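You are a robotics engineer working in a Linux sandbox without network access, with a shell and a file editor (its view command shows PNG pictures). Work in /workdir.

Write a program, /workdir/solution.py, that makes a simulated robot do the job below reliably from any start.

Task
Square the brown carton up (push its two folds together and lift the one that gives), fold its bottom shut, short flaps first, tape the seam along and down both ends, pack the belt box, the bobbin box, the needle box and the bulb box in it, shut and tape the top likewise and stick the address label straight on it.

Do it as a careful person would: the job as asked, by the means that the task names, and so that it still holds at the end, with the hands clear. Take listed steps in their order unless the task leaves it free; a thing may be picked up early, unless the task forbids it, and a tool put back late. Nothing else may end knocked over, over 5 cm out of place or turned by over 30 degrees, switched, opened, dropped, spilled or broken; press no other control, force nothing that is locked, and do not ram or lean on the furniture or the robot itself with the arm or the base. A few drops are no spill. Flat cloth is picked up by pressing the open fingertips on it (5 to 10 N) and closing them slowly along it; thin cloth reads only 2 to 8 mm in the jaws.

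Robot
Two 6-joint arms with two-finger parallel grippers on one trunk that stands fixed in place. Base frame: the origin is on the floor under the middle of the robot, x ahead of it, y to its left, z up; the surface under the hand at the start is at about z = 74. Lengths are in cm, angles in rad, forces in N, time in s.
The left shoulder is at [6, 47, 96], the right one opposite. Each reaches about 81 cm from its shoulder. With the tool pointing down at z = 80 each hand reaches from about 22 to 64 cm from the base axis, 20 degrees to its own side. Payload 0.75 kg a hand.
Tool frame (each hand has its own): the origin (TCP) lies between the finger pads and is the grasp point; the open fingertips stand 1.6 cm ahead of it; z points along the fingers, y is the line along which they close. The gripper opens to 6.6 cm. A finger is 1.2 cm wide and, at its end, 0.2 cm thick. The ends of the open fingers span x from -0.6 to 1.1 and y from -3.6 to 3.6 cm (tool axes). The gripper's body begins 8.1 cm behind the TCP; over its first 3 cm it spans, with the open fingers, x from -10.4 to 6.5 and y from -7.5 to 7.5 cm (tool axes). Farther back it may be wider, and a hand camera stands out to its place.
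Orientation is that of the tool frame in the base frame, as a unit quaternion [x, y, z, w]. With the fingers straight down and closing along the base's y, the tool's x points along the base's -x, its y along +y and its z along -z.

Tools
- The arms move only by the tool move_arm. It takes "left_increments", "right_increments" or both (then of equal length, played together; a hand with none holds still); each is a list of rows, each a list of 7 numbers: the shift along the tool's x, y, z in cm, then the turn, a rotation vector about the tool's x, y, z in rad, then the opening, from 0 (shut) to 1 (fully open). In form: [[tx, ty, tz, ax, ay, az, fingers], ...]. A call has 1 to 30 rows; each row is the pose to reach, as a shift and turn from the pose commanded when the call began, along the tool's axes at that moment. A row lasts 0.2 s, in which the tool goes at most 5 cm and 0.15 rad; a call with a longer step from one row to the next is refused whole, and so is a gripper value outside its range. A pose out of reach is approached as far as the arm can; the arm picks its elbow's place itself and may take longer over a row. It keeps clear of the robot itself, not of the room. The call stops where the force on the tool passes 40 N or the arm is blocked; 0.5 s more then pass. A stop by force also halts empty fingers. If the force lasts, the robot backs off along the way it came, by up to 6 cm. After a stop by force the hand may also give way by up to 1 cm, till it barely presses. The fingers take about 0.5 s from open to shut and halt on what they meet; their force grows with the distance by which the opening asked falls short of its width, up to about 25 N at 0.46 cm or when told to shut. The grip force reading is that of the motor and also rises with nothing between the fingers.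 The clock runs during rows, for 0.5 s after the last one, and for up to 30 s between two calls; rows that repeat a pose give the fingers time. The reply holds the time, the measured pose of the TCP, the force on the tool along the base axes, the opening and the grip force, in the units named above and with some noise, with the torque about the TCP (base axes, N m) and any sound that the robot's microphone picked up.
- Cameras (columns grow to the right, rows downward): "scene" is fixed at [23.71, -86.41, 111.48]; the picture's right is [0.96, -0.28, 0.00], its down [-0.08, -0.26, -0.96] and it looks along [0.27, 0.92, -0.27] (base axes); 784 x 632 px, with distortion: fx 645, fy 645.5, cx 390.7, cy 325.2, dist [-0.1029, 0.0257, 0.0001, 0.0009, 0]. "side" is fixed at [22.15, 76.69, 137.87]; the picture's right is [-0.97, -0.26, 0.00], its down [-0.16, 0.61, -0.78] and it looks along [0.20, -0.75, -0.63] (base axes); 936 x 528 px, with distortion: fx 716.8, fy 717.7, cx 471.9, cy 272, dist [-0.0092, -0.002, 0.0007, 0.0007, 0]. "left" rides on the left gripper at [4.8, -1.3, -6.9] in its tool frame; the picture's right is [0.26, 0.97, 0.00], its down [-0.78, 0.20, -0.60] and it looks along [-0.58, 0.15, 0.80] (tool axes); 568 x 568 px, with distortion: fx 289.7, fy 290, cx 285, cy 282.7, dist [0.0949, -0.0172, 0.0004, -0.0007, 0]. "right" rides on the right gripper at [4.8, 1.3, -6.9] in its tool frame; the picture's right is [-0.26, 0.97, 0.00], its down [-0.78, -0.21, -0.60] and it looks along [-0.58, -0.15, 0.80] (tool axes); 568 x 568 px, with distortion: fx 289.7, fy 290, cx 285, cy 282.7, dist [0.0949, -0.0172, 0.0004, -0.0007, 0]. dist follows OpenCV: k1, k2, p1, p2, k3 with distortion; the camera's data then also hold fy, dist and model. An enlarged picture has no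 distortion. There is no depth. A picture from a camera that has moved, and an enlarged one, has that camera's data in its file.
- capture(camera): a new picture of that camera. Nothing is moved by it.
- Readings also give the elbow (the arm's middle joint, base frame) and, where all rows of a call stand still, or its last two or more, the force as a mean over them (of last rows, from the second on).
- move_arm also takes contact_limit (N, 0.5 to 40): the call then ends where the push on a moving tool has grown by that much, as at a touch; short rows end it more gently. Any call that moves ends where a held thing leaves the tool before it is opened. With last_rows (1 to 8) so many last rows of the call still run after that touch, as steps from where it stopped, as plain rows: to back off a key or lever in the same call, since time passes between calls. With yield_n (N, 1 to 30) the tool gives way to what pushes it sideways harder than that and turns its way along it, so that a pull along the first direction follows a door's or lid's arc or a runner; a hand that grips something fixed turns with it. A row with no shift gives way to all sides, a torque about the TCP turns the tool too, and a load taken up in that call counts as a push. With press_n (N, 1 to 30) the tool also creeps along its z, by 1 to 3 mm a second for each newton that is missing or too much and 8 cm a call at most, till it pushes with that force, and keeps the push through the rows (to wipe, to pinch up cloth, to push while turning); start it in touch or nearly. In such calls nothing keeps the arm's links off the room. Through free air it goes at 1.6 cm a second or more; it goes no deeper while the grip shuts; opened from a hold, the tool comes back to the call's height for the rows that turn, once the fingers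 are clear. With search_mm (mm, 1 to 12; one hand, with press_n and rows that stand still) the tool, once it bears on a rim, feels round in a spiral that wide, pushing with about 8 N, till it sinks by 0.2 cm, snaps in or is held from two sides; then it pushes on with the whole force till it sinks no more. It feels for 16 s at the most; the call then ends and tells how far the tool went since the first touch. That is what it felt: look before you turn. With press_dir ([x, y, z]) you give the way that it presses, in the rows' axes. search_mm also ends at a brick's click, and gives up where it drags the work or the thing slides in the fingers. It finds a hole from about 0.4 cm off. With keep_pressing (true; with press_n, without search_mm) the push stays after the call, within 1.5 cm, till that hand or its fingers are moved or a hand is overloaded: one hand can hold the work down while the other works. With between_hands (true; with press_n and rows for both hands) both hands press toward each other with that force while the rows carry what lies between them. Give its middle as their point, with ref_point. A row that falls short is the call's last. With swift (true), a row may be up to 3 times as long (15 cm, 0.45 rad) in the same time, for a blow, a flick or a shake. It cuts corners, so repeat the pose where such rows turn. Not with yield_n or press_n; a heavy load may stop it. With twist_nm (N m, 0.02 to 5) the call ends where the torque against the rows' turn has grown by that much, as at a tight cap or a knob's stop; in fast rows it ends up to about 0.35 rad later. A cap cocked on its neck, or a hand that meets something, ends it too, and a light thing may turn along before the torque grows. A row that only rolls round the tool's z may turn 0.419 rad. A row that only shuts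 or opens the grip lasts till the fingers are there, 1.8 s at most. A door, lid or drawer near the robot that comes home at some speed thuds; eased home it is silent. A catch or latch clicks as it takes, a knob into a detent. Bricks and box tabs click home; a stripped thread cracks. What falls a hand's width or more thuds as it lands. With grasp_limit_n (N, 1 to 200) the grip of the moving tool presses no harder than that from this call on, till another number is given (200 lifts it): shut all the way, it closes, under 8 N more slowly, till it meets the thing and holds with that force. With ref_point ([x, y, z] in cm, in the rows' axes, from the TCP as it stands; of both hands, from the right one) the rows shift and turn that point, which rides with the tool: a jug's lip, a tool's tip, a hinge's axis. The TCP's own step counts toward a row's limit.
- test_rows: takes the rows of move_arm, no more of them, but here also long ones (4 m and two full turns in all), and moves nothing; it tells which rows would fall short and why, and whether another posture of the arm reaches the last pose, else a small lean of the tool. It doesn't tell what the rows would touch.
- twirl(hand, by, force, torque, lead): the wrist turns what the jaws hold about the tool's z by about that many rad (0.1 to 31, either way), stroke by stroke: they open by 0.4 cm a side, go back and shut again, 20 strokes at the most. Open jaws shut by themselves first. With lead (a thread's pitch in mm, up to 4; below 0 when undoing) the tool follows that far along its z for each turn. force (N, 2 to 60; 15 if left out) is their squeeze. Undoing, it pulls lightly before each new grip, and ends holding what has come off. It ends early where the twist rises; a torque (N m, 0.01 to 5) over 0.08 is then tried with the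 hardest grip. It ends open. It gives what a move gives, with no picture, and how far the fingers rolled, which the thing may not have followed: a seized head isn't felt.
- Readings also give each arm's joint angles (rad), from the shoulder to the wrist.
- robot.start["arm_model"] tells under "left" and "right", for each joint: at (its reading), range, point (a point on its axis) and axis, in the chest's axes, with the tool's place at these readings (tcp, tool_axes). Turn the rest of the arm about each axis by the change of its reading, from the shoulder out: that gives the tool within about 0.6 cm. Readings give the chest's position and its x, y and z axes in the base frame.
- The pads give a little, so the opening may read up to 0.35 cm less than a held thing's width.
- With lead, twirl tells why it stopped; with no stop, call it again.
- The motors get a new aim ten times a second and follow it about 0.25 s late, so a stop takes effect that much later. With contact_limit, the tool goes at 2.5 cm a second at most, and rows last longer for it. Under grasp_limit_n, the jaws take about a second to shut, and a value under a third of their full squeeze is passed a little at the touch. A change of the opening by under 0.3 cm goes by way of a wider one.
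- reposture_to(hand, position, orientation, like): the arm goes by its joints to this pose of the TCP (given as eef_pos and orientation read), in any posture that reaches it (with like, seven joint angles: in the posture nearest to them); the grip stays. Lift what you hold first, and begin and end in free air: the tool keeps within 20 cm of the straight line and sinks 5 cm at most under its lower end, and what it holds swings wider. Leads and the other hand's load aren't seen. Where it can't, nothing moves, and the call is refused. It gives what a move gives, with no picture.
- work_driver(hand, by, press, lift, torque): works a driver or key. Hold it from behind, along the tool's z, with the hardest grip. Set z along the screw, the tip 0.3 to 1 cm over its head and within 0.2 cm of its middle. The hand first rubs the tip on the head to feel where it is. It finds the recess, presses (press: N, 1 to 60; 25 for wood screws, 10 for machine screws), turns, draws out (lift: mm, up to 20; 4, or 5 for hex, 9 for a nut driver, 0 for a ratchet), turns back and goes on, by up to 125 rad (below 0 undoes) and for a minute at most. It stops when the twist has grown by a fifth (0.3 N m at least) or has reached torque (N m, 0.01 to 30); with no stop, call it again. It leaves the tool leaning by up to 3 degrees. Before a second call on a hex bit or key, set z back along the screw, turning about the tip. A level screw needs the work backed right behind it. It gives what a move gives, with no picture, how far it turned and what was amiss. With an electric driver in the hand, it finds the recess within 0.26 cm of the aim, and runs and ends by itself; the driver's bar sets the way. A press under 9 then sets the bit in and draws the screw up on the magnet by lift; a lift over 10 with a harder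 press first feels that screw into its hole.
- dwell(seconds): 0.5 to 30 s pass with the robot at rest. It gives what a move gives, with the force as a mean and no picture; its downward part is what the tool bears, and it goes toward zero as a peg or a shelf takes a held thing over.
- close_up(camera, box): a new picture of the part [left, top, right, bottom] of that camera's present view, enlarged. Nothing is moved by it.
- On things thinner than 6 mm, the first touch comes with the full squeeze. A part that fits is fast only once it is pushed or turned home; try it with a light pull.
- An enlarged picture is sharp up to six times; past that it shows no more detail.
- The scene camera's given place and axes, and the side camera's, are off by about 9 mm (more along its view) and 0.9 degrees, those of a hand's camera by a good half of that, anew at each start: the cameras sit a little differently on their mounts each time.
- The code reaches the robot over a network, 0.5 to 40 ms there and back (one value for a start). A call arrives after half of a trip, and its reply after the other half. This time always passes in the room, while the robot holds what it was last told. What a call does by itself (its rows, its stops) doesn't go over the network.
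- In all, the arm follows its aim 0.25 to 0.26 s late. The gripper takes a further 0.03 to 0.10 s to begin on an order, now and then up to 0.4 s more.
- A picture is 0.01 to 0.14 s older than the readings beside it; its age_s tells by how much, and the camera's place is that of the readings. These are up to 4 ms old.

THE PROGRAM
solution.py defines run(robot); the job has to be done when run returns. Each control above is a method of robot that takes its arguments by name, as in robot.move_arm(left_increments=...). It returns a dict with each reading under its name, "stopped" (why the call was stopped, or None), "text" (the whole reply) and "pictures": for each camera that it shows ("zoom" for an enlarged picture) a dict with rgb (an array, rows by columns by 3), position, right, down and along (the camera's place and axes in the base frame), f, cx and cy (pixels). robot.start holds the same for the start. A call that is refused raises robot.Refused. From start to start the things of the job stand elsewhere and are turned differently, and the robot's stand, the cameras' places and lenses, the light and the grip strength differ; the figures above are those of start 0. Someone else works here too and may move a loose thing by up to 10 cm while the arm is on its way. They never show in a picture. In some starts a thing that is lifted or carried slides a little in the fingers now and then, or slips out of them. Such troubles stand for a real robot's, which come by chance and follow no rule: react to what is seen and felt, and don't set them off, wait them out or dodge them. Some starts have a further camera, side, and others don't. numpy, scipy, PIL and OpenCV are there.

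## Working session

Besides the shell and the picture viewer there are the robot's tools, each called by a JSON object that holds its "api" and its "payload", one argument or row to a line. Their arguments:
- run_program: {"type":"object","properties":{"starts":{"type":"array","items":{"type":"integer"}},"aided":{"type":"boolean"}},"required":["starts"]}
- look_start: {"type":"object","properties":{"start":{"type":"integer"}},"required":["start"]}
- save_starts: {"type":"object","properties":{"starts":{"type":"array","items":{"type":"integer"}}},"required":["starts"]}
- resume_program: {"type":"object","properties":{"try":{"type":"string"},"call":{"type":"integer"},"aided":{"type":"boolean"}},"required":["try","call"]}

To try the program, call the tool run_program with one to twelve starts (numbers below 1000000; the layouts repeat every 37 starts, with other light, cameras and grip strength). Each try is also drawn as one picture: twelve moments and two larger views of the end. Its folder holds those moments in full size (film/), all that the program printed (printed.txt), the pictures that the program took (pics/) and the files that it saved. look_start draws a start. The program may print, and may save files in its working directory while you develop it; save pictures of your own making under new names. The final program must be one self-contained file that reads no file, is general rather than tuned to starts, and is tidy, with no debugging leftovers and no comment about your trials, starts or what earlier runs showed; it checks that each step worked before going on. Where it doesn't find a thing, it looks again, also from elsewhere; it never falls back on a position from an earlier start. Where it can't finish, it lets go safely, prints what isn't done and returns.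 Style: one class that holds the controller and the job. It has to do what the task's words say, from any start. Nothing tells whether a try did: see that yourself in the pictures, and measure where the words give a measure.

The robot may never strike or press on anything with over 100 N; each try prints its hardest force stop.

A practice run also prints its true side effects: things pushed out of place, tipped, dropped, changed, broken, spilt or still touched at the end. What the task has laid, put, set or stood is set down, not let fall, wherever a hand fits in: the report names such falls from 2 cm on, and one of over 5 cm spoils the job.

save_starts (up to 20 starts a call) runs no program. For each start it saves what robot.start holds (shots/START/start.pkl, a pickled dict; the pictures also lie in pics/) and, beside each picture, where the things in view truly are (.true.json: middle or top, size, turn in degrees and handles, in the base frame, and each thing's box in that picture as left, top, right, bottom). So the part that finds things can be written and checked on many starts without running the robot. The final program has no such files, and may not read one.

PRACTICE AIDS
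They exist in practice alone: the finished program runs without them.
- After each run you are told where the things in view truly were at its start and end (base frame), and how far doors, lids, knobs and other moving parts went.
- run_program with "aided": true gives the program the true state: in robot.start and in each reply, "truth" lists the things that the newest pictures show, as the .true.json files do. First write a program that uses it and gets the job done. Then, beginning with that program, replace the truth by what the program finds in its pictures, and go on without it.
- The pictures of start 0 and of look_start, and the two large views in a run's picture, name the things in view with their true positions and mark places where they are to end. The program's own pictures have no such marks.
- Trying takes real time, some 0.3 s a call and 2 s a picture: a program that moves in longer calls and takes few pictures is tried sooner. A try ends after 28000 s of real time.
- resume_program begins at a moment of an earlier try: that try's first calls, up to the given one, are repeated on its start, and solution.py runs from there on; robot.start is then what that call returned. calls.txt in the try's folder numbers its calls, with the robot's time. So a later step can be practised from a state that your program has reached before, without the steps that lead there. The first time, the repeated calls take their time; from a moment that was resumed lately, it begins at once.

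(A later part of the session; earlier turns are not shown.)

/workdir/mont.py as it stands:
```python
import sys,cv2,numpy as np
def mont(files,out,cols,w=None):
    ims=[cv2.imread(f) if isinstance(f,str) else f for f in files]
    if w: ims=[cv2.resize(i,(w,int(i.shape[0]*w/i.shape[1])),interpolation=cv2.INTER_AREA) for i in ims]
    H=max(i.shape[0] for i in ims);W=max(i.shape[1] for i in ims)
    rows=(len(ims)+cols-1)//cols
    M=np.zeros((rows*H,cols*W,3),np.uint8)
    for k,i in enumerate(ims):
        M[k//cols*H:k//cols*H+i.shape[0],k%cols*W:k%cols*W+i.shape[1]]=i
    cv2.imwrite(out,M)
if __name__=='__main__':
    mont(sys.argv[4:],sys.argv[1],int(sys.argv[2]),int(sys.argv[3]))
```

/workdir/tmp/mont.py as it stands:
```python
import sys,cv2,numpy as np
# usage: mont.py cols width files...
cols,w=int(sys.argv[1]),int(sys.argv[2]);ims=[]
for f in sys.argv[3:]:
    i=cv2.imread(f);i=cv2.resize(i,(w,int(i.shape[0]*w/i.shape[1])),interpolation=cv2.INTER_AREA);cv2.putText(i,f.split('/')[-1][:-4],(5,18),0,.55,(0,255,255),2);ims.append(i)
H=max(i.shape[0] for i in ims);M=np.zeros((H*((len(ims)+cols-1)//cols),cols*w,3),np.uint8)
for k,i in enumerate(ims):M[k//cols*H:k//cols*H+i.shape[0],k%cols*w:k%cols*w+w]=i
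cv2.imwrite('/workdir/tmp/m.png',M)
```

View /workdir/tmp/m115.png

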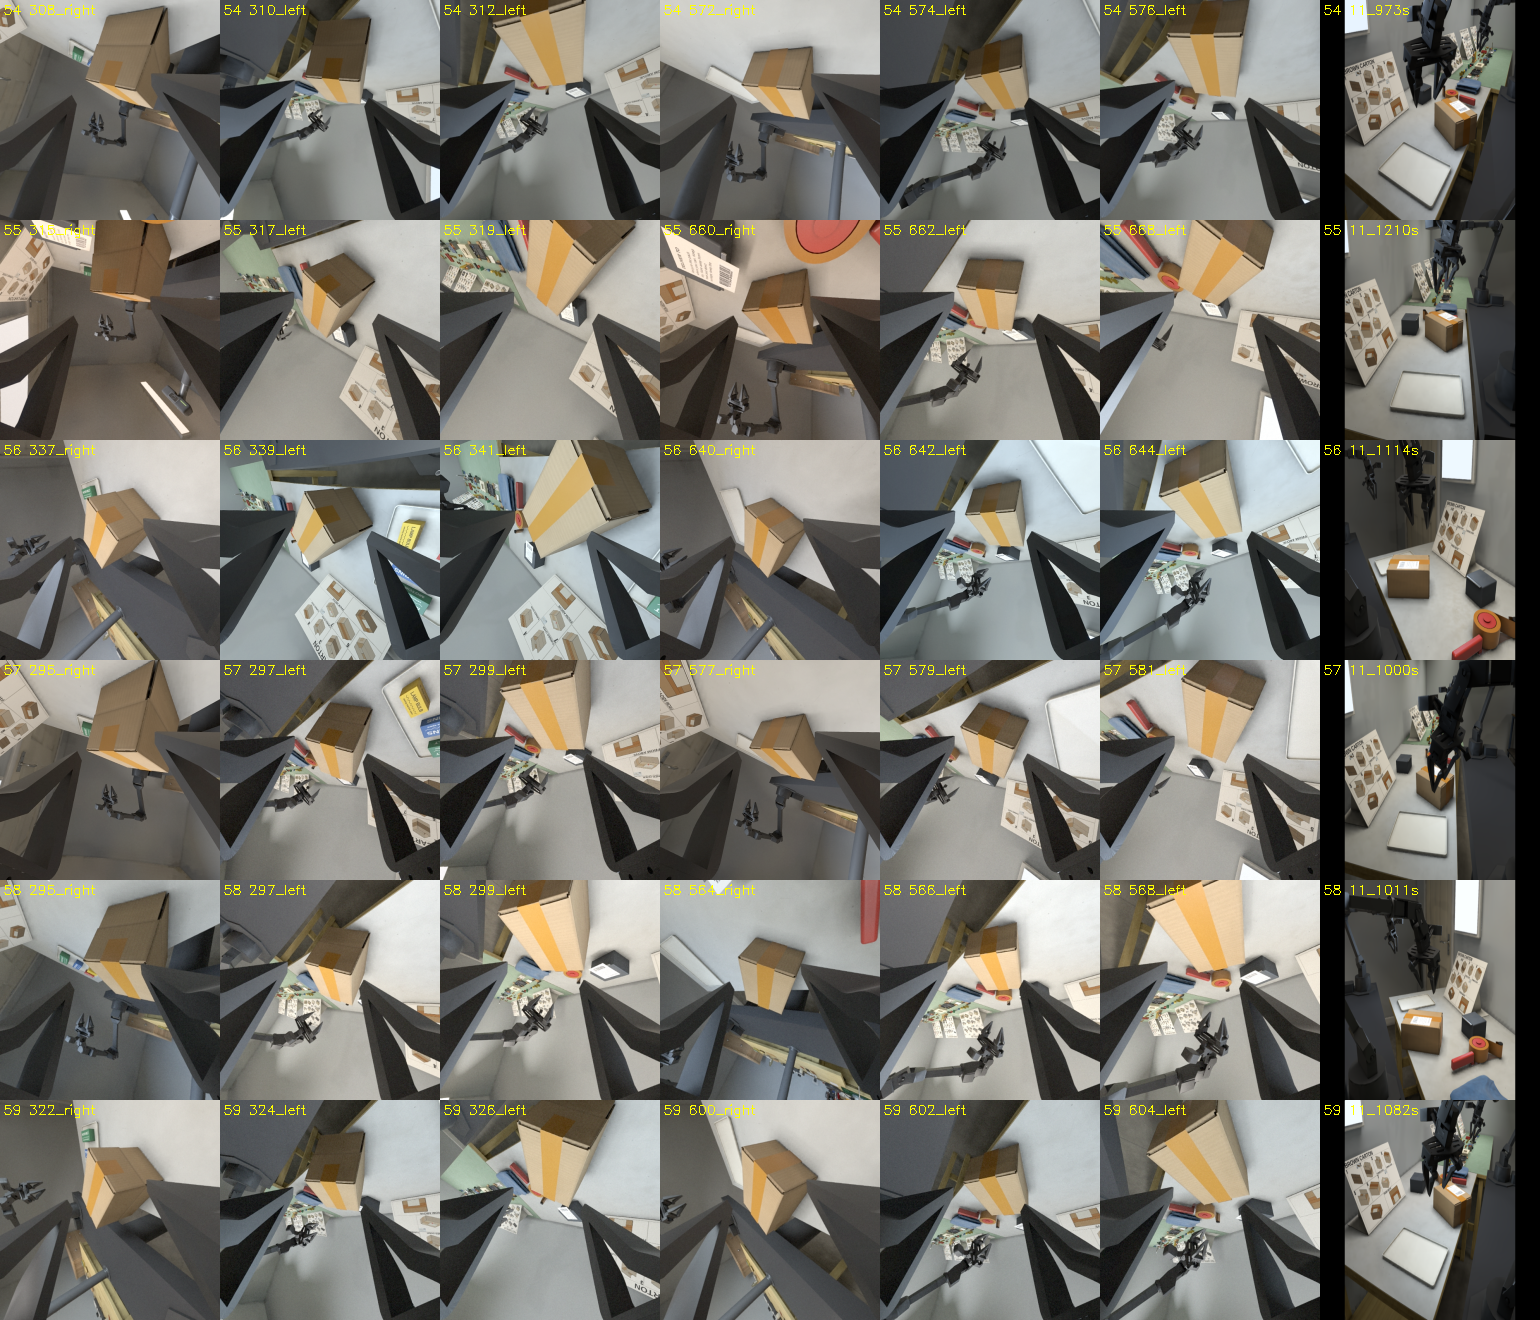

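```bash
cd /workdir && for d in runs/115_start57 runs/115_start56 runs/113_start46; do echo $d; ls $d/pics | grep png | sed 's/.png//' | awk -F_ '$1>=400 && $1<=520' | tr '\n' ' '; echo; done
```

```text
runs/115_start57
404_scene 405_left 413_scene 414_right 424_scene 425_left 426_right 427_left 428_scene 429_left 432_scene 433_left 441_scene 442_right 451_scene 452_left 457_scene 458_left 467_scene 468_right 478_scene 479_left 480_right 481_left 487_scene 488_left 489_right 496_scene 497_left 498_right 502_scene 503_left 504_right 514_scene 515_left 516_right 
runs/115_start56
400_left 408_scene 409_right 417_scene 418_left 419_right 420_left 421_scene 422_left 423_scene 425_left 428_scene 429_left 437_scene 438_right 448_scene 449_left 450_right 451_left 452_scene 453_left 454_scene 456_left 461_scene 462_left 471_scene 472_right 479_scene 480_left 481_right 482_left 483_scene 484_left 485_scene 487_left 490_scene 491_left 499_scene 500_right 509_scene 510_left 515_scene 516_left 
runs/113_start46
400_left 401_right 402_left 403_scene 404_left 405_scene 407_left 410_scene 411_left 419_scene 420_right 430_scene 431_left 432_right 433_left 434_scene 435_left 436_scene 438_left 441_scene 442_left 450_scene 451_right 461_scene 462_left 463_right 464_left 465_scene 466_left 467_scene 469_left 474_scene 475_left 483_scene 484_right 493_scene 494_left 496_scene 497_left 505_scene 506_right 515_scene 516_left 517_right 518_left 
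```

```bash
cd /workdir && cat lib/core.py
```

```text
import re
from contextlib import suppress

import numpy as np
import cv2
from scipy.optimize import least_squares
from scipy.spatial.transform import Rotation

LEFT, RIGHT = HANDS = ("left", "right")
X, Y, Z = np.eye(3)
TABLE = 74.0
JOINTS = [0, 1, 3, 4, 5, 6]
UPPER_ARM, FOREARM, HAND_LENGTH, ELBOW_OFFSET = 30.594, 30.0, 19.975, 0.1974
TOOL_IN_WRIST = np.array([[0.0, 0, 1], [0, 1, 0], [-1, 0, 0]])
JOINT_FRICTION = np.array([4.0, 9.5, 8.5, 3.0, 3.0, 6.0]) / 1000
JOINT_SAG = np.array([0.0, 3.5, 2.8, 7.0, 0.7, -2.5]) / 1000
JOINT_STIFFNESS = np.array([70.0, 190, 160, 40, 55, 20])
MOST_GIVE = 5.1
TIP = 1.6
FULL_GAP = 6.6
FINGER_POINTS = 24
NO_LOAD = np.zeros((0, 4))
rad = np.radians


class Stuck(Exception):
    pass


def unit(v):
    v = np.asarray(v, float)
    return v / np.linalg.norm(v)


def rot(v):
    return Rotation.from_rotvec(v).as_matrix()


def rotvec(R):
    return Rotation.from_matrix(R).as_rotvec()


def pose(p, R=None):
    T = np.eye(4)
    T[:3, 3] = p
    if R is not None:
        T[:3, :3] = R
    return T


def inv(T):
    return pose(-T[:3, :3].T @ T[:3, 3], T[:3, :3].T)


def apply(T, points):
    return np.asarray(points, float) @ T[:3, :3].T + T[:3, 3]


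def shift(T, d):
    return pose(T[:3, 3] + d, T[:3, :3])


def turn_about(T, point, v):
    R = rot(v)
    return pose(point - R @ point, R) @ T


def axes(z, y):
    z = unit(z)
    y = unit(y - z * (z @ y))
    return np.c_[np.cross(y, z), y, z]


def blend(A, B, s):
    return pose(A[:3, 3] + (B[:3, 3] - A[:3, 3]) * s, A[:3, :3] @ rot(rotvec(A[:3, :3].T @ B[:3, :3]) * s))


def subdivided(way, parts):
    way, s = np.array(way), np.arange(parts)[:, None, None] / parts
    poses = np.r_[(way[:-1, None] * (1 - s) + way[1:, None] * s).reshape(-1, 4, 4), way[-1:]]
    u, _, v = np.linalg.svd(poses[:, :3, :3])
    poses[:, :3, :3] = u @ v
    return poses


def span(A, B, distance, angle):
    """How far two poses are apart, in units of a distance or an angle, whichever is more."""
    return max(np.linalg.norm(B[:3, 3] - A[:3, 3]) / distance, np.linalg.norm(rotvec(A[:3, :3].T @ B[:3, :3])) / angle)


def camera_pose(picture):
    return pose(picture["position"], Rotation.from_matrix(np.c_[picture["right"], picture["down"], picture["along"]]).as_matrix())


def tip(p, R, side=0.0):
    """The tool pose that has the fingertips' middle, or a point `side` cm off it along y, at p."""
    return pose(np.asarray(p, float) - TIP * R[:, 2] - side * R[:, 1], R)


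def spin(axis, angles):
    """Rotation matrices about a coordinate axis, one for each angle."""
    R = np.zeros(np.shape(angles) + (3, 3))
    i, j = (axis + 1) % 3, (axis + 2) % 3
    R[..., axis, axis] = 1
    R[..., i, i] = R[..., j, j] = np.cos(angles)
    R[..., j, i] = np.sin(angles)
    R[..., i, j] = -R[..., j, i]
    return R


def block(centre, size, R=None):
    return pose(centre, R), np.asarray(size, float) / 2


def grid(xs, ys, zs, radius=0.0):
    return [(x, y, z, radius) for x in xs for y in ys for z in zs]


def hand_spheres(opening):
    """Points with radii that outline the gripper, in the tool frame."""
    gap = opening * FULL_GAP / 2
    spheres = []
    for back in (0.0, 1.5, 3.0, 5.0, 6.7):
        wide, inner, outer = 0.6 + 0.32 * back, gap + 0.1 * back, gap + 0.2 + 0.38 * back
        spheres += grid((-wide, wide), (-outer, -inner, inner, outer), (TIP - back,))
    spheres += grid((-2.5, 1.5), np.linspace(-7.5, 7.5, 7), (-7.1, -9.9))
    spheres += grid((4.0, 6.2), (-2.4, 0.0, 2.4), (-6.7, -8.9))
    spheres += grid((-11.0, -8.5, -6.0), (-2.7, 0.0, 2.7), (-9.1, -13.7))
    spheres += grid((0.0,), (0.0,), (-12.0, -15.0, -18.0, -20.0), 3.4)
    return np.array(spheres)


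def block_distances(points, solids):
    """How far points are from each of some blocks, along the first axis of the result."""
    T, half = (np.array(part) for part in zip(*solids))
    d = np.abs((points.reshape(-1, 3) - T[:, None, :3, 3]) @ T[:, :3, :3]) - half[:, None]
    return (np.sqrt((np.maximum(d, 0) ** 2).sum(2)) + np.minimum(d.max(2), 0)).reshape(len(T), *points.shape[:-1])


class Arms:
    def __init__(self, robot):
        self.robot = robot
        self.last = robot.start
        chest = np.array(robot.start["chest position"])
        model = robot.start["arm_model"]
        self.shoulder = {h: chest + model[h]["point"][1] for h in HANDS}
        self.sense = {h: np.sign(model[h]["axis"][0][2]) for h in HANDS}
        self.limits = np.array(model[LEFT]["range"])[JOINTS] + [0.02, -0.02]
        self.limits[4] = 0.2, 2.0
        self.limits[2, 0] = 0.4
        self.offset = {h: np.zeros(6) for h in HANDS}
        self.opening = {h: 1.0 for h in HANDS}
        self.load = {h: NO_LOAD for h in HANDS}
        self.commanded, self.aim, self.drift, self.bias = {}, {}, {}, {}
        for h in HANDS:
            self.resync(h)
        self.mount = {h: inv(self.commanded[h]) @ camera_pose(robot.start["pictures"][h]) for h in HANDS}
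        self.solids = {"table": block([70, 0, TABLE - 5], [94, 300, 10]),
                       "platform": block([-10, 0, 73.5], [57, 130, 20])}
        self.rng = np.random.default_rng(0)
        self.heard = []

    # ---- kinematics

    def chain(self, h, q):
        """Elbow, wrist, tool position and tool axes for joint angles q (any leading shape)."""
        q, s = np.asarray(q, float), self.sense[h]
        waist = spin(2, s * q[..., 0])
        elbow = self.shoulder[h] + UPPER_ARM * (waist @ spin(1, q[..., 1] + ELBOW_OFFSET))[..., 2]
        fore = waist @ spin(1, q[..., 1] + q[..., 2] - np.pi / 2)
        wrist = elbow + FOREARM * fore[..., 0]
        R = fore @ spin(0, s * q[..., 3]) @ spin(1, q[..., 4]) @ spin(0, s * q[..., 5]) @ TOOL_IN_WRIST
        return elbow, wrist, wrist + HAND_LENGTH * R[..., 2], R

    def fk(self, h, q):
        return pose(*self.chain(h, q)[2:])

    def ik(self, h, T):
        """The joint angles that put the tool at the poses T, with the wrist bent forward; NaN where it is too far."""
        s, T = self.sense[h], np.asarray(T)
        x, y, z = np.moveaxis(T[..., :3, 3] - HAND_LENGTH * T[..., :3, 2] - self.shoulder[h], -1, 0)
        d = np.sqrt(x * x + y * y + z * z)
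        d = np.where((d > 12) & (d < UPPER_ARM + FOREARM - 0.2), d, np.nan)
        q0 = s * np.arctan2(y, x)
        upper = np.arctan2(np.hypot(x, y), z) - np.arccos((UPPER_ARM ** 2 + d * d - FOREARM ** 2) / (2 * UPPER_ARM * d))
        bend = np.arccos((d * d - UPPER_ARM ** 2 - FOREARM ** 2) / (2 * UPPER_ARM * FOREARM))
        M = np.swapaxes(spin(2, s * q0) @ spin(1, upper + bend - np.pi / 2), -1, -2) @ T[..., :3, :3] @ TOOL_IN_WRIST.T
        Q = np.stack([q0, upper - ELBOW_OFFSET, bend + ELBOW_OFFSET, s * np.arctan2(M[..., 1, 0], -M[..., 2, 0]),
                      np.arccos(np.clip(M[..., 0, 0], -1, 1)), s * np.arctan2(M[..., 0, 1], M[..., 0, 2])], -1)
        return (Q - self.offset[h] + np.pi) % (2 * np.pi) - np.pi + self.offset[h]

    def leeway(self, h, Q):
        """How far joint angles stay from their limits and from the stretched arm; negative if they are out of reach."""
        Q = Q - self.offset[h]
        return np.nan_to_num(np.minimum(Q - self.limits[:, 0], self.limits[:, 1] - Q).min(-1), nan=-1.0)

    def follow(self, h, poses, q=None, jump=0.7):
        """Joint angles along closely spaced poses, starting from q; None if the arm cannot follow them."""
        Q = self.ik(h, poses)
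        if self.leeway(h, Q).min() > 0 and np.abs(np.diff(Q, axis=0, prepend=[Q[0] if q is None else q])).max() <= jump:
            return Q
        return None

    def loaded(self, h, T, force, point=(0, 0, TIP)):
        """The pose to aim at so that the soft arm, held at T by what it touches, pushes with this force at a tool point."""
        q = self.ik(h, T)
        if self.leeway(h, q) <= 0:
            raise Stuck(f"a pose is out of the {h} hand's reach")
        p, R = self.chain(h, q + np.r_[np.eye(6) * 1e-4, np.zeros((1, 6))])[2:]
        lever = p + R @ np.array(point, float)
        give = (lever[:6] - lever[6]) / 1e-2 @ force / JOINT_STIFFNESS
        return self.fk(h, q + give / max(np.linalg.norm(give @ (p[:6] - p[6])) / 1e-4 / MOST_GIVE, 1))

    def within_reach(self, h, T, point):
        """The pose T, turned about a point just so far that the arm is not stretched."""
        wrist = T[:3, 3] - HAND_LENGTH * T[:3, 2]
        axis = unit(np.cross(wrist - point, self.shoulder[h] - wrist))
        return self.best([turn_about(T, point, axis * rad(a)) for a in range(13)], lambda T: self.leeway(h, self.ik(h, T)), enough=0.25)[0]

    def read_pose(self, h):
        return pose(self.last[h + "_eef_pos"], Rotation.from_quat(self.last[h + "_orientation"]).as_matrix())

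    def joints(self, h):
        coarse, fine = np.array(self.last[h + "_joint angles"])[JOINTS], self.ik(h, self.read_pose(h))
        return (fine if np.abs(fine - coarse).max() < 0.03 else coarse) + self.offset[h]

    def at(self, h):
        return self.fk(h, self.joints(h))

    def goal(self, h):
        return self.fk(h, self.aim[h])

    def tip_at(self, h):
        return apply(self.at(h), Z * TIP)

    def gap(self, h):
        return self.last[h + "_finger_gap"]

    def resync(self, h):
        self.commanded[h], self.aim[h] = self.read_pose(h), self.joints(h)
        self.drift[h], self.bias[h] = np.zeros(6), np.zeros(6)

    # ---- clearance

    def body(self, h, Q, opening=None, load=None):
        """Centres (poses x points x 3) and radii of the spheres that outline an arm and its load."""
        elbow, wrist, p, R = self.chain(h, np.atleast_2d(Q))
        spheres = np.r_[hand_spheres(self.opening[h] if opening is None else opening), self.load[h] if load is None else load]
        hand = p[:, None] + np.einsum("nij,kj->nki", R, spheres[:, :3])
        along = np.linspace(0, 0.85, 6)[None, :, None]
        arm = elbow[:, None] * (1 - along) + wrist[:, None] * along
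        return np.concatenate([hand, arm], 1), np.r_[spheres[:, 3], np.full(6, 3.4)]

    def gaps(self, h, Q, ignore=(), opening=None, touch=(), solids=None, load=None):
        """The least distances to the solids and to the other arm, for each row of joint angles; the fingers may `touch` some."""
        points, radii = self.body(h, Q, opening, load)
        solids = {name: solid for name, solid in (solids or self.solids).items() if not name.startswith(ignore)}
        distances = block_distances(points, solids.values()) - radii
        gaps = {name: d[:, FINGER_POINTS * name.startswith(touch):].min(1) for name, d in zip(solids, distances)}
        if "arm" not in ignore:
            there, sizes = self.body(HANDS[h == LEFT], self.aim[HANDS[h == LEFT]])
            d2 = (points ** 2).sum(2)[:, :, None] + (there ** 2).sum(2)[:, None] - 2 * points @ there.transpose(0, 2, 1)
            gaps["arm"] = (np.sqrt(np.maximum(d2, 0)) - radii[:, None] - sizes).min((1, 2)) - 1.0
        return gaps

    def clearance(self, h, Q, ignore=(), **options):
        return np.min(list(self.gaps(h, Q, ignore, **options).values()), 0)

    def rate(self, h, way, ignore=("arm",), **options):
        """How roomy a way through some poses is, in cm; nearness to the joints' limits counts like nearness to a solid."""
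        Q = self.ik(h, subdivided(way, 4))
        leeway = self.leeway(h, Q).min()
        if leeway <= 0.03 or np.abs(np.diff(Q, axis=0)).max(initial=0) > 0.5:
            return -99.0
        return min(8 * leeway, self.clearance(h, Q[::4], ignore, **options).min())

    def best(self, options, *ratings, enough=1.5):
        """The option whose worst rating is highest, and that rating; of those with enough, the first."""
        choice, highest = None, -np.inf
        for option in options:
            worst = enough
            for rating in ratings:
                if worst > highest:
                    worst = min(worst, rating(option))
            if worst > highest:
                choice, highest = option, worst
            if highest >= enough:
                break
        return choice, highest

    def plan(self, h, target, margin=2.0, ignore=()):
        """A path by the joints from the present aim to the target angles that keeps clear of everything."""
        start = self.aim[h]
        weights = np.array([55, 55, 40, 18, 22, 12.0])
        ends = self.clearance(h, [start, target], ignore)
        if ends[1] < -1.6:
            raise Stuck(f"there is no room for the {h} hand")

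        def line(a, b):
            return np.linspace(a, b, int(np.linalg.norm((b - a) * weights) / 1.5) + 2)

        def free(a, b):
            Q = line(a, b)
            need = np.full(len(Q), margin)
            for end, gap in zip((start, target), ends):
                need = np.minimum(need, gap - 0.15 + 0.15 * np.linalg.norm((Q - end) * weights, axis=1))
            return np.all(self.clearance(h, Q, ignore) >= need)

        def raised(q):
            T, options = self.fk(h, q), [[]]
            for d in (Z * 6, -T[:3, 2] * 6 + Z * 2, Z * 14, -T[:3, 2] * 8 + Z * 12, Z * 24 - X * 4):
                path = self.follow(h, [shift(T, d * s) for s in (0.25, 0.5, 0.75, 1)], q)
                if path is not None and free(q, path[-1]):
                    options.append([path[-1]])
            return options

        def length(nodes):
            return np.linalg.norm(np.diff(nodes, axis=0) * weights, axis=1).sum()

        if free(start, target):
            return [target]
        routes = [([start] + a, b + [target]) for a in raised(start) for b in raised(target)]
        for head, tail in sorted(routes, key=lambda r: length(r[0] + r[1])):
            if free(head[-1], tail[0]):
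                return head[1:] + tail
        for attempt in range(250):
            head, tail = routes[self.rng.integers(len(routes))]
            via = (head[-1] + tail[0]) / 2 + self.rng.normal(size=6) * [0.3, 0.3, 0.3, 0.5, 0.5, 0.7] * (0.5 + attempt / 300)
            via = np.clip(via - [0, 0.2, 0, 0, 0, 0], *self.limits.T)
            if self.clearance(h, via, ignore)[0] > margin and free(head[-1], via) and free(via, tail[0]):
                return head[1:] + [via] + tail
        if margin > 0.3:
            return self.plan(h, target, margin - 1, ignore)
        raise Stuck(f"no free way for the {h} hand")

    # ---- motion

    def call(self, name, **arguments):
        reply = getattr(self.robot, name)(**arguments)
        if "left_eef_pos" in reply:
            self.last = reply
            self.heard += [sound for line in re.findall(r"heard: (.*)", reply["text"]) for sound in line.split(", ")]
        return reply

    def motor_pose(self, h, q):
        """The pose to command so that the soft, rubbing joints come to the true angles q."""
        self.drift[h] = np.clip(self.drift[h] + (q - self.aim[h]) / 0.002, -1, 1)
        self.aim[h] = q
        return self.fk(h, q - self.offset[h] + JOINT_FRICTION * self.drift[h] - JOINT_SAG + self.bias[h])

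    def play(self, paths, hold=0, **options):
        """Runs rows of true joint angles, for one hand or both."""
        rows = [{h: self.commanded[h] for h in paths}]
        for i in range(max(len(Q) for Q in paths.values()) + hold):
            before, after = rows[-1], {h: self.motor_pose(h, Q[min(i, len(Q) - 1)]) for h, Q in paths.items()}
            parts = int(max(span(before[h], after[h], 4.9, 0.147) for h in paths)) + 1
            rows += [{h: blend(before[h], after[h], (k + 1) / parts) for h in paths} for k in range(parts)]
        for chunk in np.array_split(rows[1:], np.ceil((len(rows) - 1) / 30)):
            steps = {h: [inv(self.commanded[h]) @ row[h] for row in chunk] for h in paths}
            reply = self.call("move_arm", **options, **{
                h + "_increments": [[*map(float, S[:3, 3]), *map(float, rotvec(S[:3, :3])), float(self.opening[h])] for S in steps[h]]
                for h in paths})
            self.commanded.update(chunk[-1])
            if reply["stopped"]:
                for h in paths:
                    self.resync(h)
                raise Stuck(f"a move was stopped ({reply['stopped']})")
            for h in paths:
                if f"{h} hand out of reach" in reply["text"]:
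                    self.anchor(h)

    def anchor(self, h):
        """After a row has fallen short, gives the robot a pose to hold that is known here too."""
        for T in (self.commanded[h], self.read_pose(h)):
            with suppress(self.robot.Refused):
                self.call("reposture_to", hand=h, position=T[:3, 3].tolist(), orientation=Rotation.from_matrix(T[:3, :3]).as_quat().tolist(),
                          like=list(self.last[h + "_joint angles"]))
                if T is self.commanded[h]:
                    return
                break
        self.resync(h)
        raise Stuck(f"the {h} arm cannot take a pose")

    def settle(self, *hands, within=0.15):
        """Takes out what is left of the tracking error of hands that stand in free air."""
        for attempt in range(3):
            astray = [h for h in hands if span(self.at(h), self.goal(h), within, 0.02) > 1]
            if not astray:
                return
            for h in astray:
                error = np.clip(self.aim[h] - self.joints(h), -0.04, 0.04)
                moves = np.abs(error) > 0.0015
                self.bias[h] = self.bias[h] + error * moves * np.where(error * self.drift[h] < 0, 0.5, 1.0)
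                self.drift[h] = np.where(moves, np.sign(error), self.drift[h])
            self.play({h: [self.aim[h]] for h in astray})

    def creep(self, h, *poses):
        """Goes on in short steps, each corrected by the tracking error of the one before."""
        for T in poses:
            self.bias[h] = self.bias[h] + np.clip(self.aim[h] - self.joints(h), -0.02, 0.02)
            self.move(**{h: T}, speed=3)

    def move(self, left=None, right=None, speed=8.0, turn=0.6, hold=0, grip=None, **options):
        """Moves the tools on straight lines through true poses; lists for both hands keep in step."""
        ways = {h: list(way) if isinstance(way, list) else [way] for h, way in zip(HANDS, (left, right)) if way is not None}
        for h, opening in (grip or {}).items():
            self.opening[h] = opening
            ways.setdefault(h, [self.goal(h)])
        legs = max(len(way) for way in ways.values())
        ways = {h: [self.goal(h)] + way + way[-1:] * (legs - len(way)) for h, way in ways.items()}
        rows = np.max([[span(a, b, speed, turn) / 0.2 for a, b in zip(way, way[1:])] for way in ways.values()], 0)
        marks = np.r_[0, np.cumsum(rows + 1e-6)]
        times = np.interp(np.linspace(0, marks[-1], int(np.ceil(marks[-1])) + 1)[1:], marks, np.arange(legs + 1))
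        for refinement in range(4):
            paths = {h: self.follow(h, [blend(way[i], way[i + 1], t - i) for t in times for i in [min(int(t), legs - 1)]], self.aim[h], 2.0)
                     for h, way in ways.items()}
            if any(Q is None for Q in paths.values()):
                raise Stuck("a hand cannot follow its way")
            jumps = np.max([np.abs(np.diff(np.r_[[self.aim[h]], Q], axis=0)).max(1) for h, Q in paths.items()], 0) > 0.3
            if not jumps.any():
                break
            times = np.sort(np.r_[times, ((np.r_[0, times[:-1]] + times) / 2)[jumps]])
        else:
            raise Stuck("a hand's way twists its wrist")
        self.play(paths, hold, **options)

    def travel(self, h, target, opening=None, margin=2.0, ignore=(), pace=1.0):
        """Goes through free air to a pose or to joint angles."""
        if np.shape(target) == (4, 4):
            target = self.ik(h, target)
            if self.leeway(h, target) <= 0:
                raise Stuck(f"a pose is out of the {h} hand's reach")
        if opening is not None:
            self.opening[h] = opening
        nodes = [self.aim[h]] + self.plan(h, target, margin, ignore)
        self.bias[h] = self.bias[h] * 0.5
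        Q = np.concatenate([np.linspace(a, b, 60) for a, b in zip(nodes, nodes[1:])])
        p, R = self.chain(h, Q)[2:]
        turned = np.linalg.norm(rotvec(R[:-1].transpose(0, 2, 1) @ R[1:]), axis=1)
        cost = np.max([np.linalg.norm(np.diff(p, axis=0), axis=1) / 4.0, turned / 0.135, np.abs(np.diff(Q, axis=0)).max(1) / 0.2], 0)
        marks = np.r_[0, np.cumsum(cost / pace + 1e-9)]
        times = np.linspace(0, marks[-1], int(np.ceil(marks[-1])) + 1)[1:]
        self.play({h: np.array([np.interp(times, marks, column) for column in Q.T]).T})
```

```bash
cd /workdir && P=runs/115_start57/pics; Q=runs/115_start56/pics; R=runs/113_start46/pics; python tmp/mont.py 6 260 $P/424_scene.png $P/428_scene.png $P/432_scene.png $P/441_scene.png $P/451_scene.png $P/457_scene.png $P/426_right.png $P/429_left.png $P/433_left.png $P/442_right.png $P/452_left.png $P/468_right.png $Q/479_scene.png $Q/483_scene.png $Q/490_scene.png $Q/499_scene.png $Q/509_scene.png $Q/515_scene.png $Q/481_right.png $Q/487_left.png $Q/491_left.png $Q/500_right.png $Q/510_left.png $Q/516_left.png $R/461_scene.png $R/467_scene.png $R/474_scene.png $R/483_scene.png $R/493_scene.png $R/496_scene.png $R/463_right.png $R/469_left.png $R/475_left.png $R/484_right.png $R/494_left.png $R/506_right.png
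```

```text
(no output)
```

View /workdir/tmp/m.png

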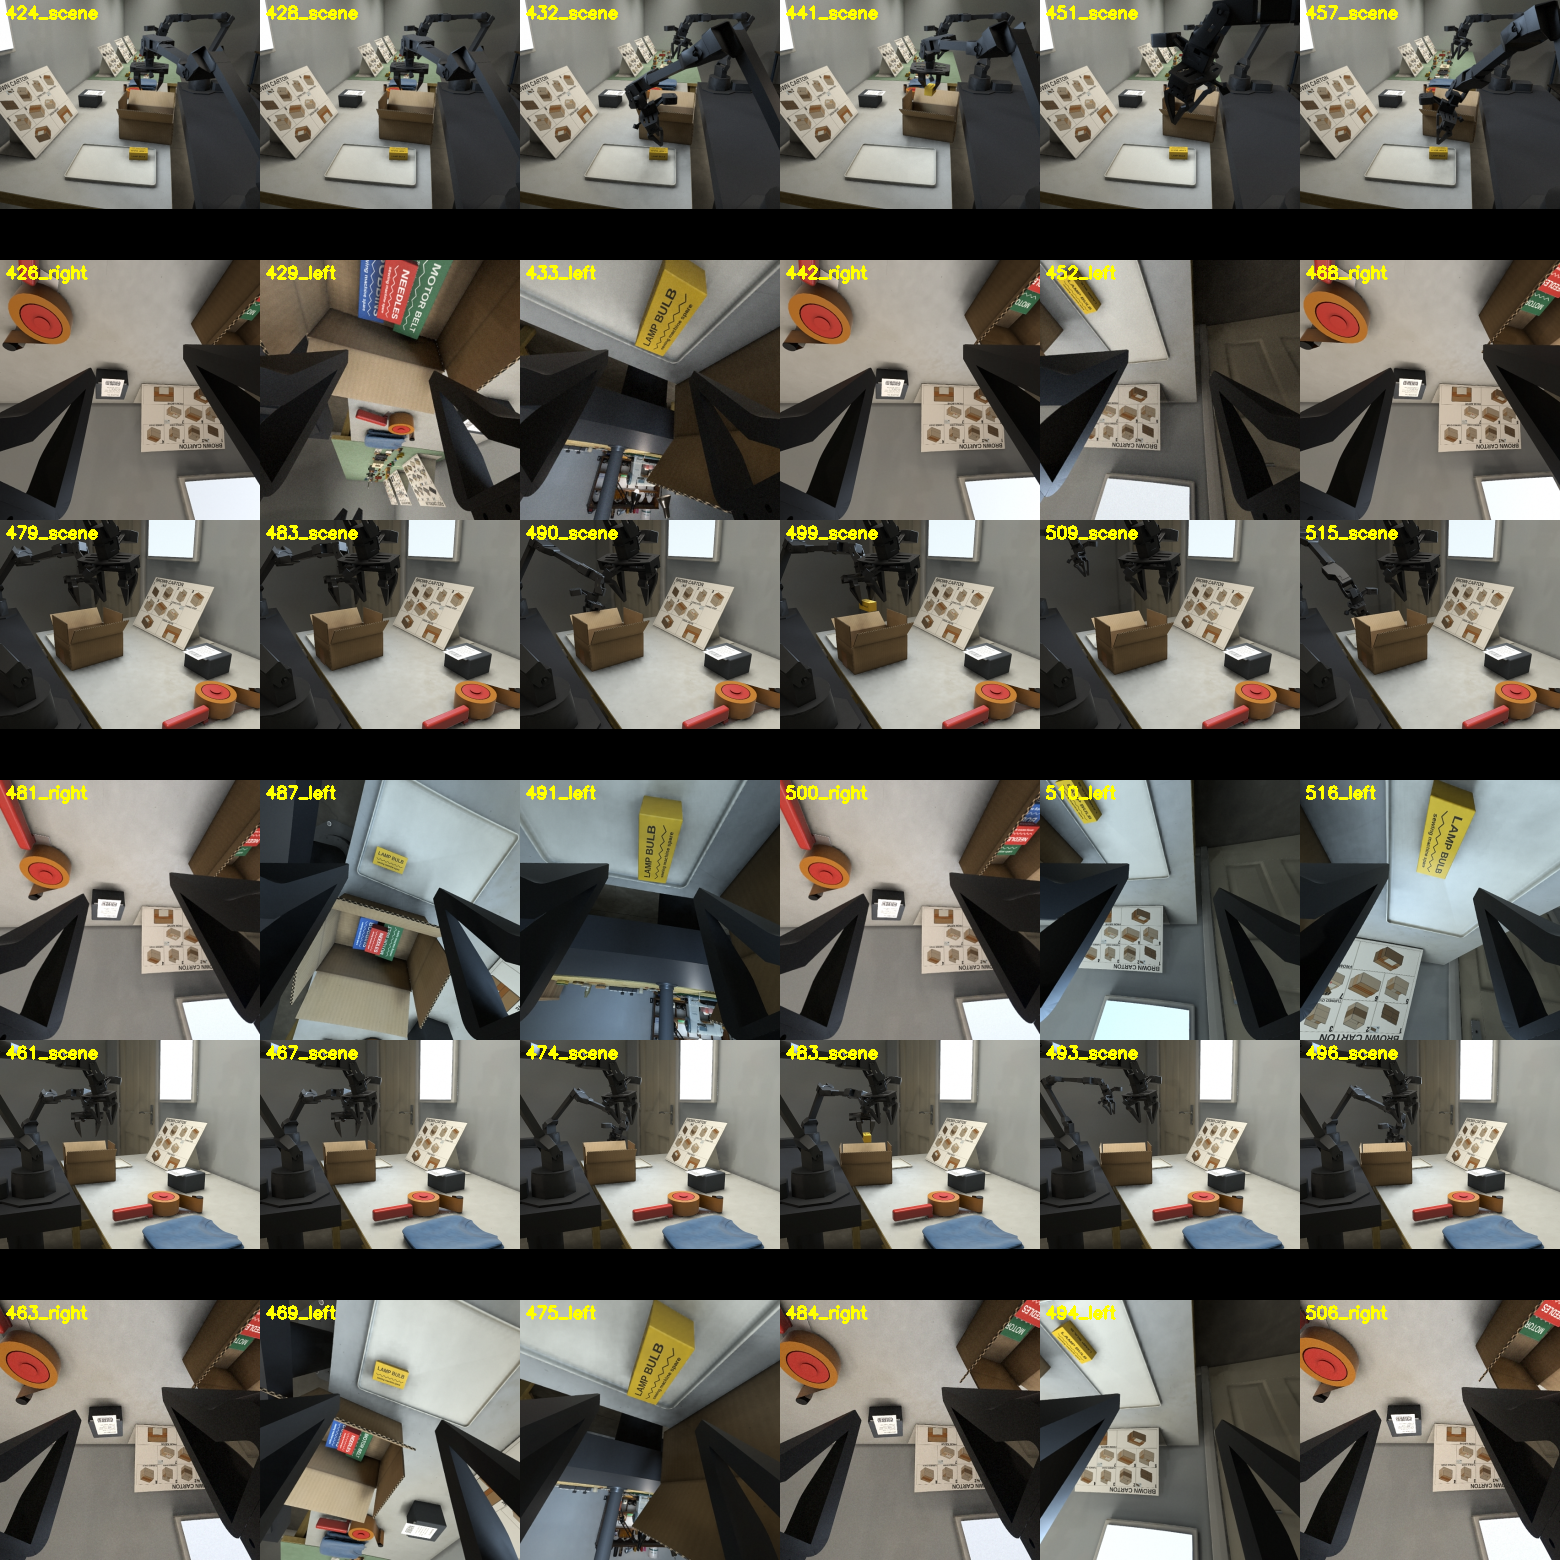

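```bash
cd /workdir && grep -h "Could not" runs/*/printed.txt | sed 's/[0-9.]\+/N/g' | sort | uniq -c | sort -rn | head -50; echo; grep -l -i "left the\|leaves\|slipped\|thud" runs/*/printed.txt | tr '\n' ' '; ls runs | wc -l
```

```text
     20 Could not check the bottom's tape: a stretch of the seam is bareN
     17 Could not check the top's tape: a stretch of the seam is bareN
      6 Could not turn the carton over: the hands have no room to workN
      6 Could not tape the bottom: a pose is out of the right hand's reachN
      6 Could not push its folds together: the fingers slip over the foldsN
      5 Could not tape the bottom: the gun has shifted in the jawsN
      3 Could not stand it up: the jaws missed the cartonN
      3 Could not put the tape gun back: a pose is out of the right hand's reachN
      3 Could not pack the bulb box: the carton has been movedN
      3 Could not ease the carton's creases: a move was stopped (stopped in row N (right hand): the force on the tool passed its limit at N N (the readings are from after the st   at N ['loosen:N', 'move:N', 'play:N']
      2 Could not square it: a thing does not stay in its placeN
      2 Could not pack the needle box: the jaws missed the needle boxN
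      2 Could not pack the needle box: a move was stopped (stopped in row N (left hand): the held thing left the tool; the commanded pose is now the measured one)N
      1 Could not turn the carton over: no free way for the right handN
      1 Could not turn the carton over: a move was stopped (stopped in row N (right hand): the force on the tool passed its limit at N N (the readings are from after the stop); the commanded pose is now the measured one)N
      1 Could not turn the carton over: a move was stopped (stopped in row N (left hand): the arm was blocked (hand on something outside); the commanded pose is now the measured    at N ['turn_over:N', 'press:N', 'move:N', 'play:N']
      1 Could not tape the top: the tape does not take on the far endN
      1 Could not tape the top: the gun has shifted in the jawsN
      1 Could not tape the top: a pose is out of the right hand's reachN
      1 Could not square it: the carton does not stay squareN
      1 Could not push its folds together: the fingers slip over the carton's foldsN
      1 Could not push its folds together: the carton fell flat againN
      1 Could not push its folds together: the carton did not openN
      1 Could not push its folds together: a move was stopped (stopped in row N (right hand): the force on the tool passed its limit at N N (the readings are from after the stop   at N ['squeeze:N', 'go:N', 'move:N', 'play:N']
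      1 Could not pack the bobbin box: a move was stopped (stopped in row N (left hand): the held thing left the tool; the commanded pose is now the measured one)N
      1 Could not pack the belt box: a move was stopped (stopped in row N (left hand): the held thing left the tool; the commanded pose is now the measured one)N
      1 Could not fold the short bottom flaps: the hands have no room to workN
      1 Could not fold the long top flaps: the hands have no room to workN
      1 Could not fold the long bottom flaps: a move was stopped (stopped in row N (right hand): the force on the tool passed its limit at N N (the readings are from after the    at N ['fold_long_flaps:N', 'fold:N', 'move:N', 'play:N']
      1 Could not fold the long bottom flaps: a move was stopped (stopped in row N (left hand): the arm was blocked; the commanded pose is now the measured one)N
      1 Could not ease the carton's creases: a move was stopped (stopped in row N (right hand): the force on the tool passed its limit at N N (the readings are from after the s   at N ['loosen:N', 'move:N', 'play:N']

runs/038_start0/printed.txt runs/060_start0/printed.txt runs/096_start14/printed.txt runs/096_start15/printed.txt runs/100_start29/printed.txt 170
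```

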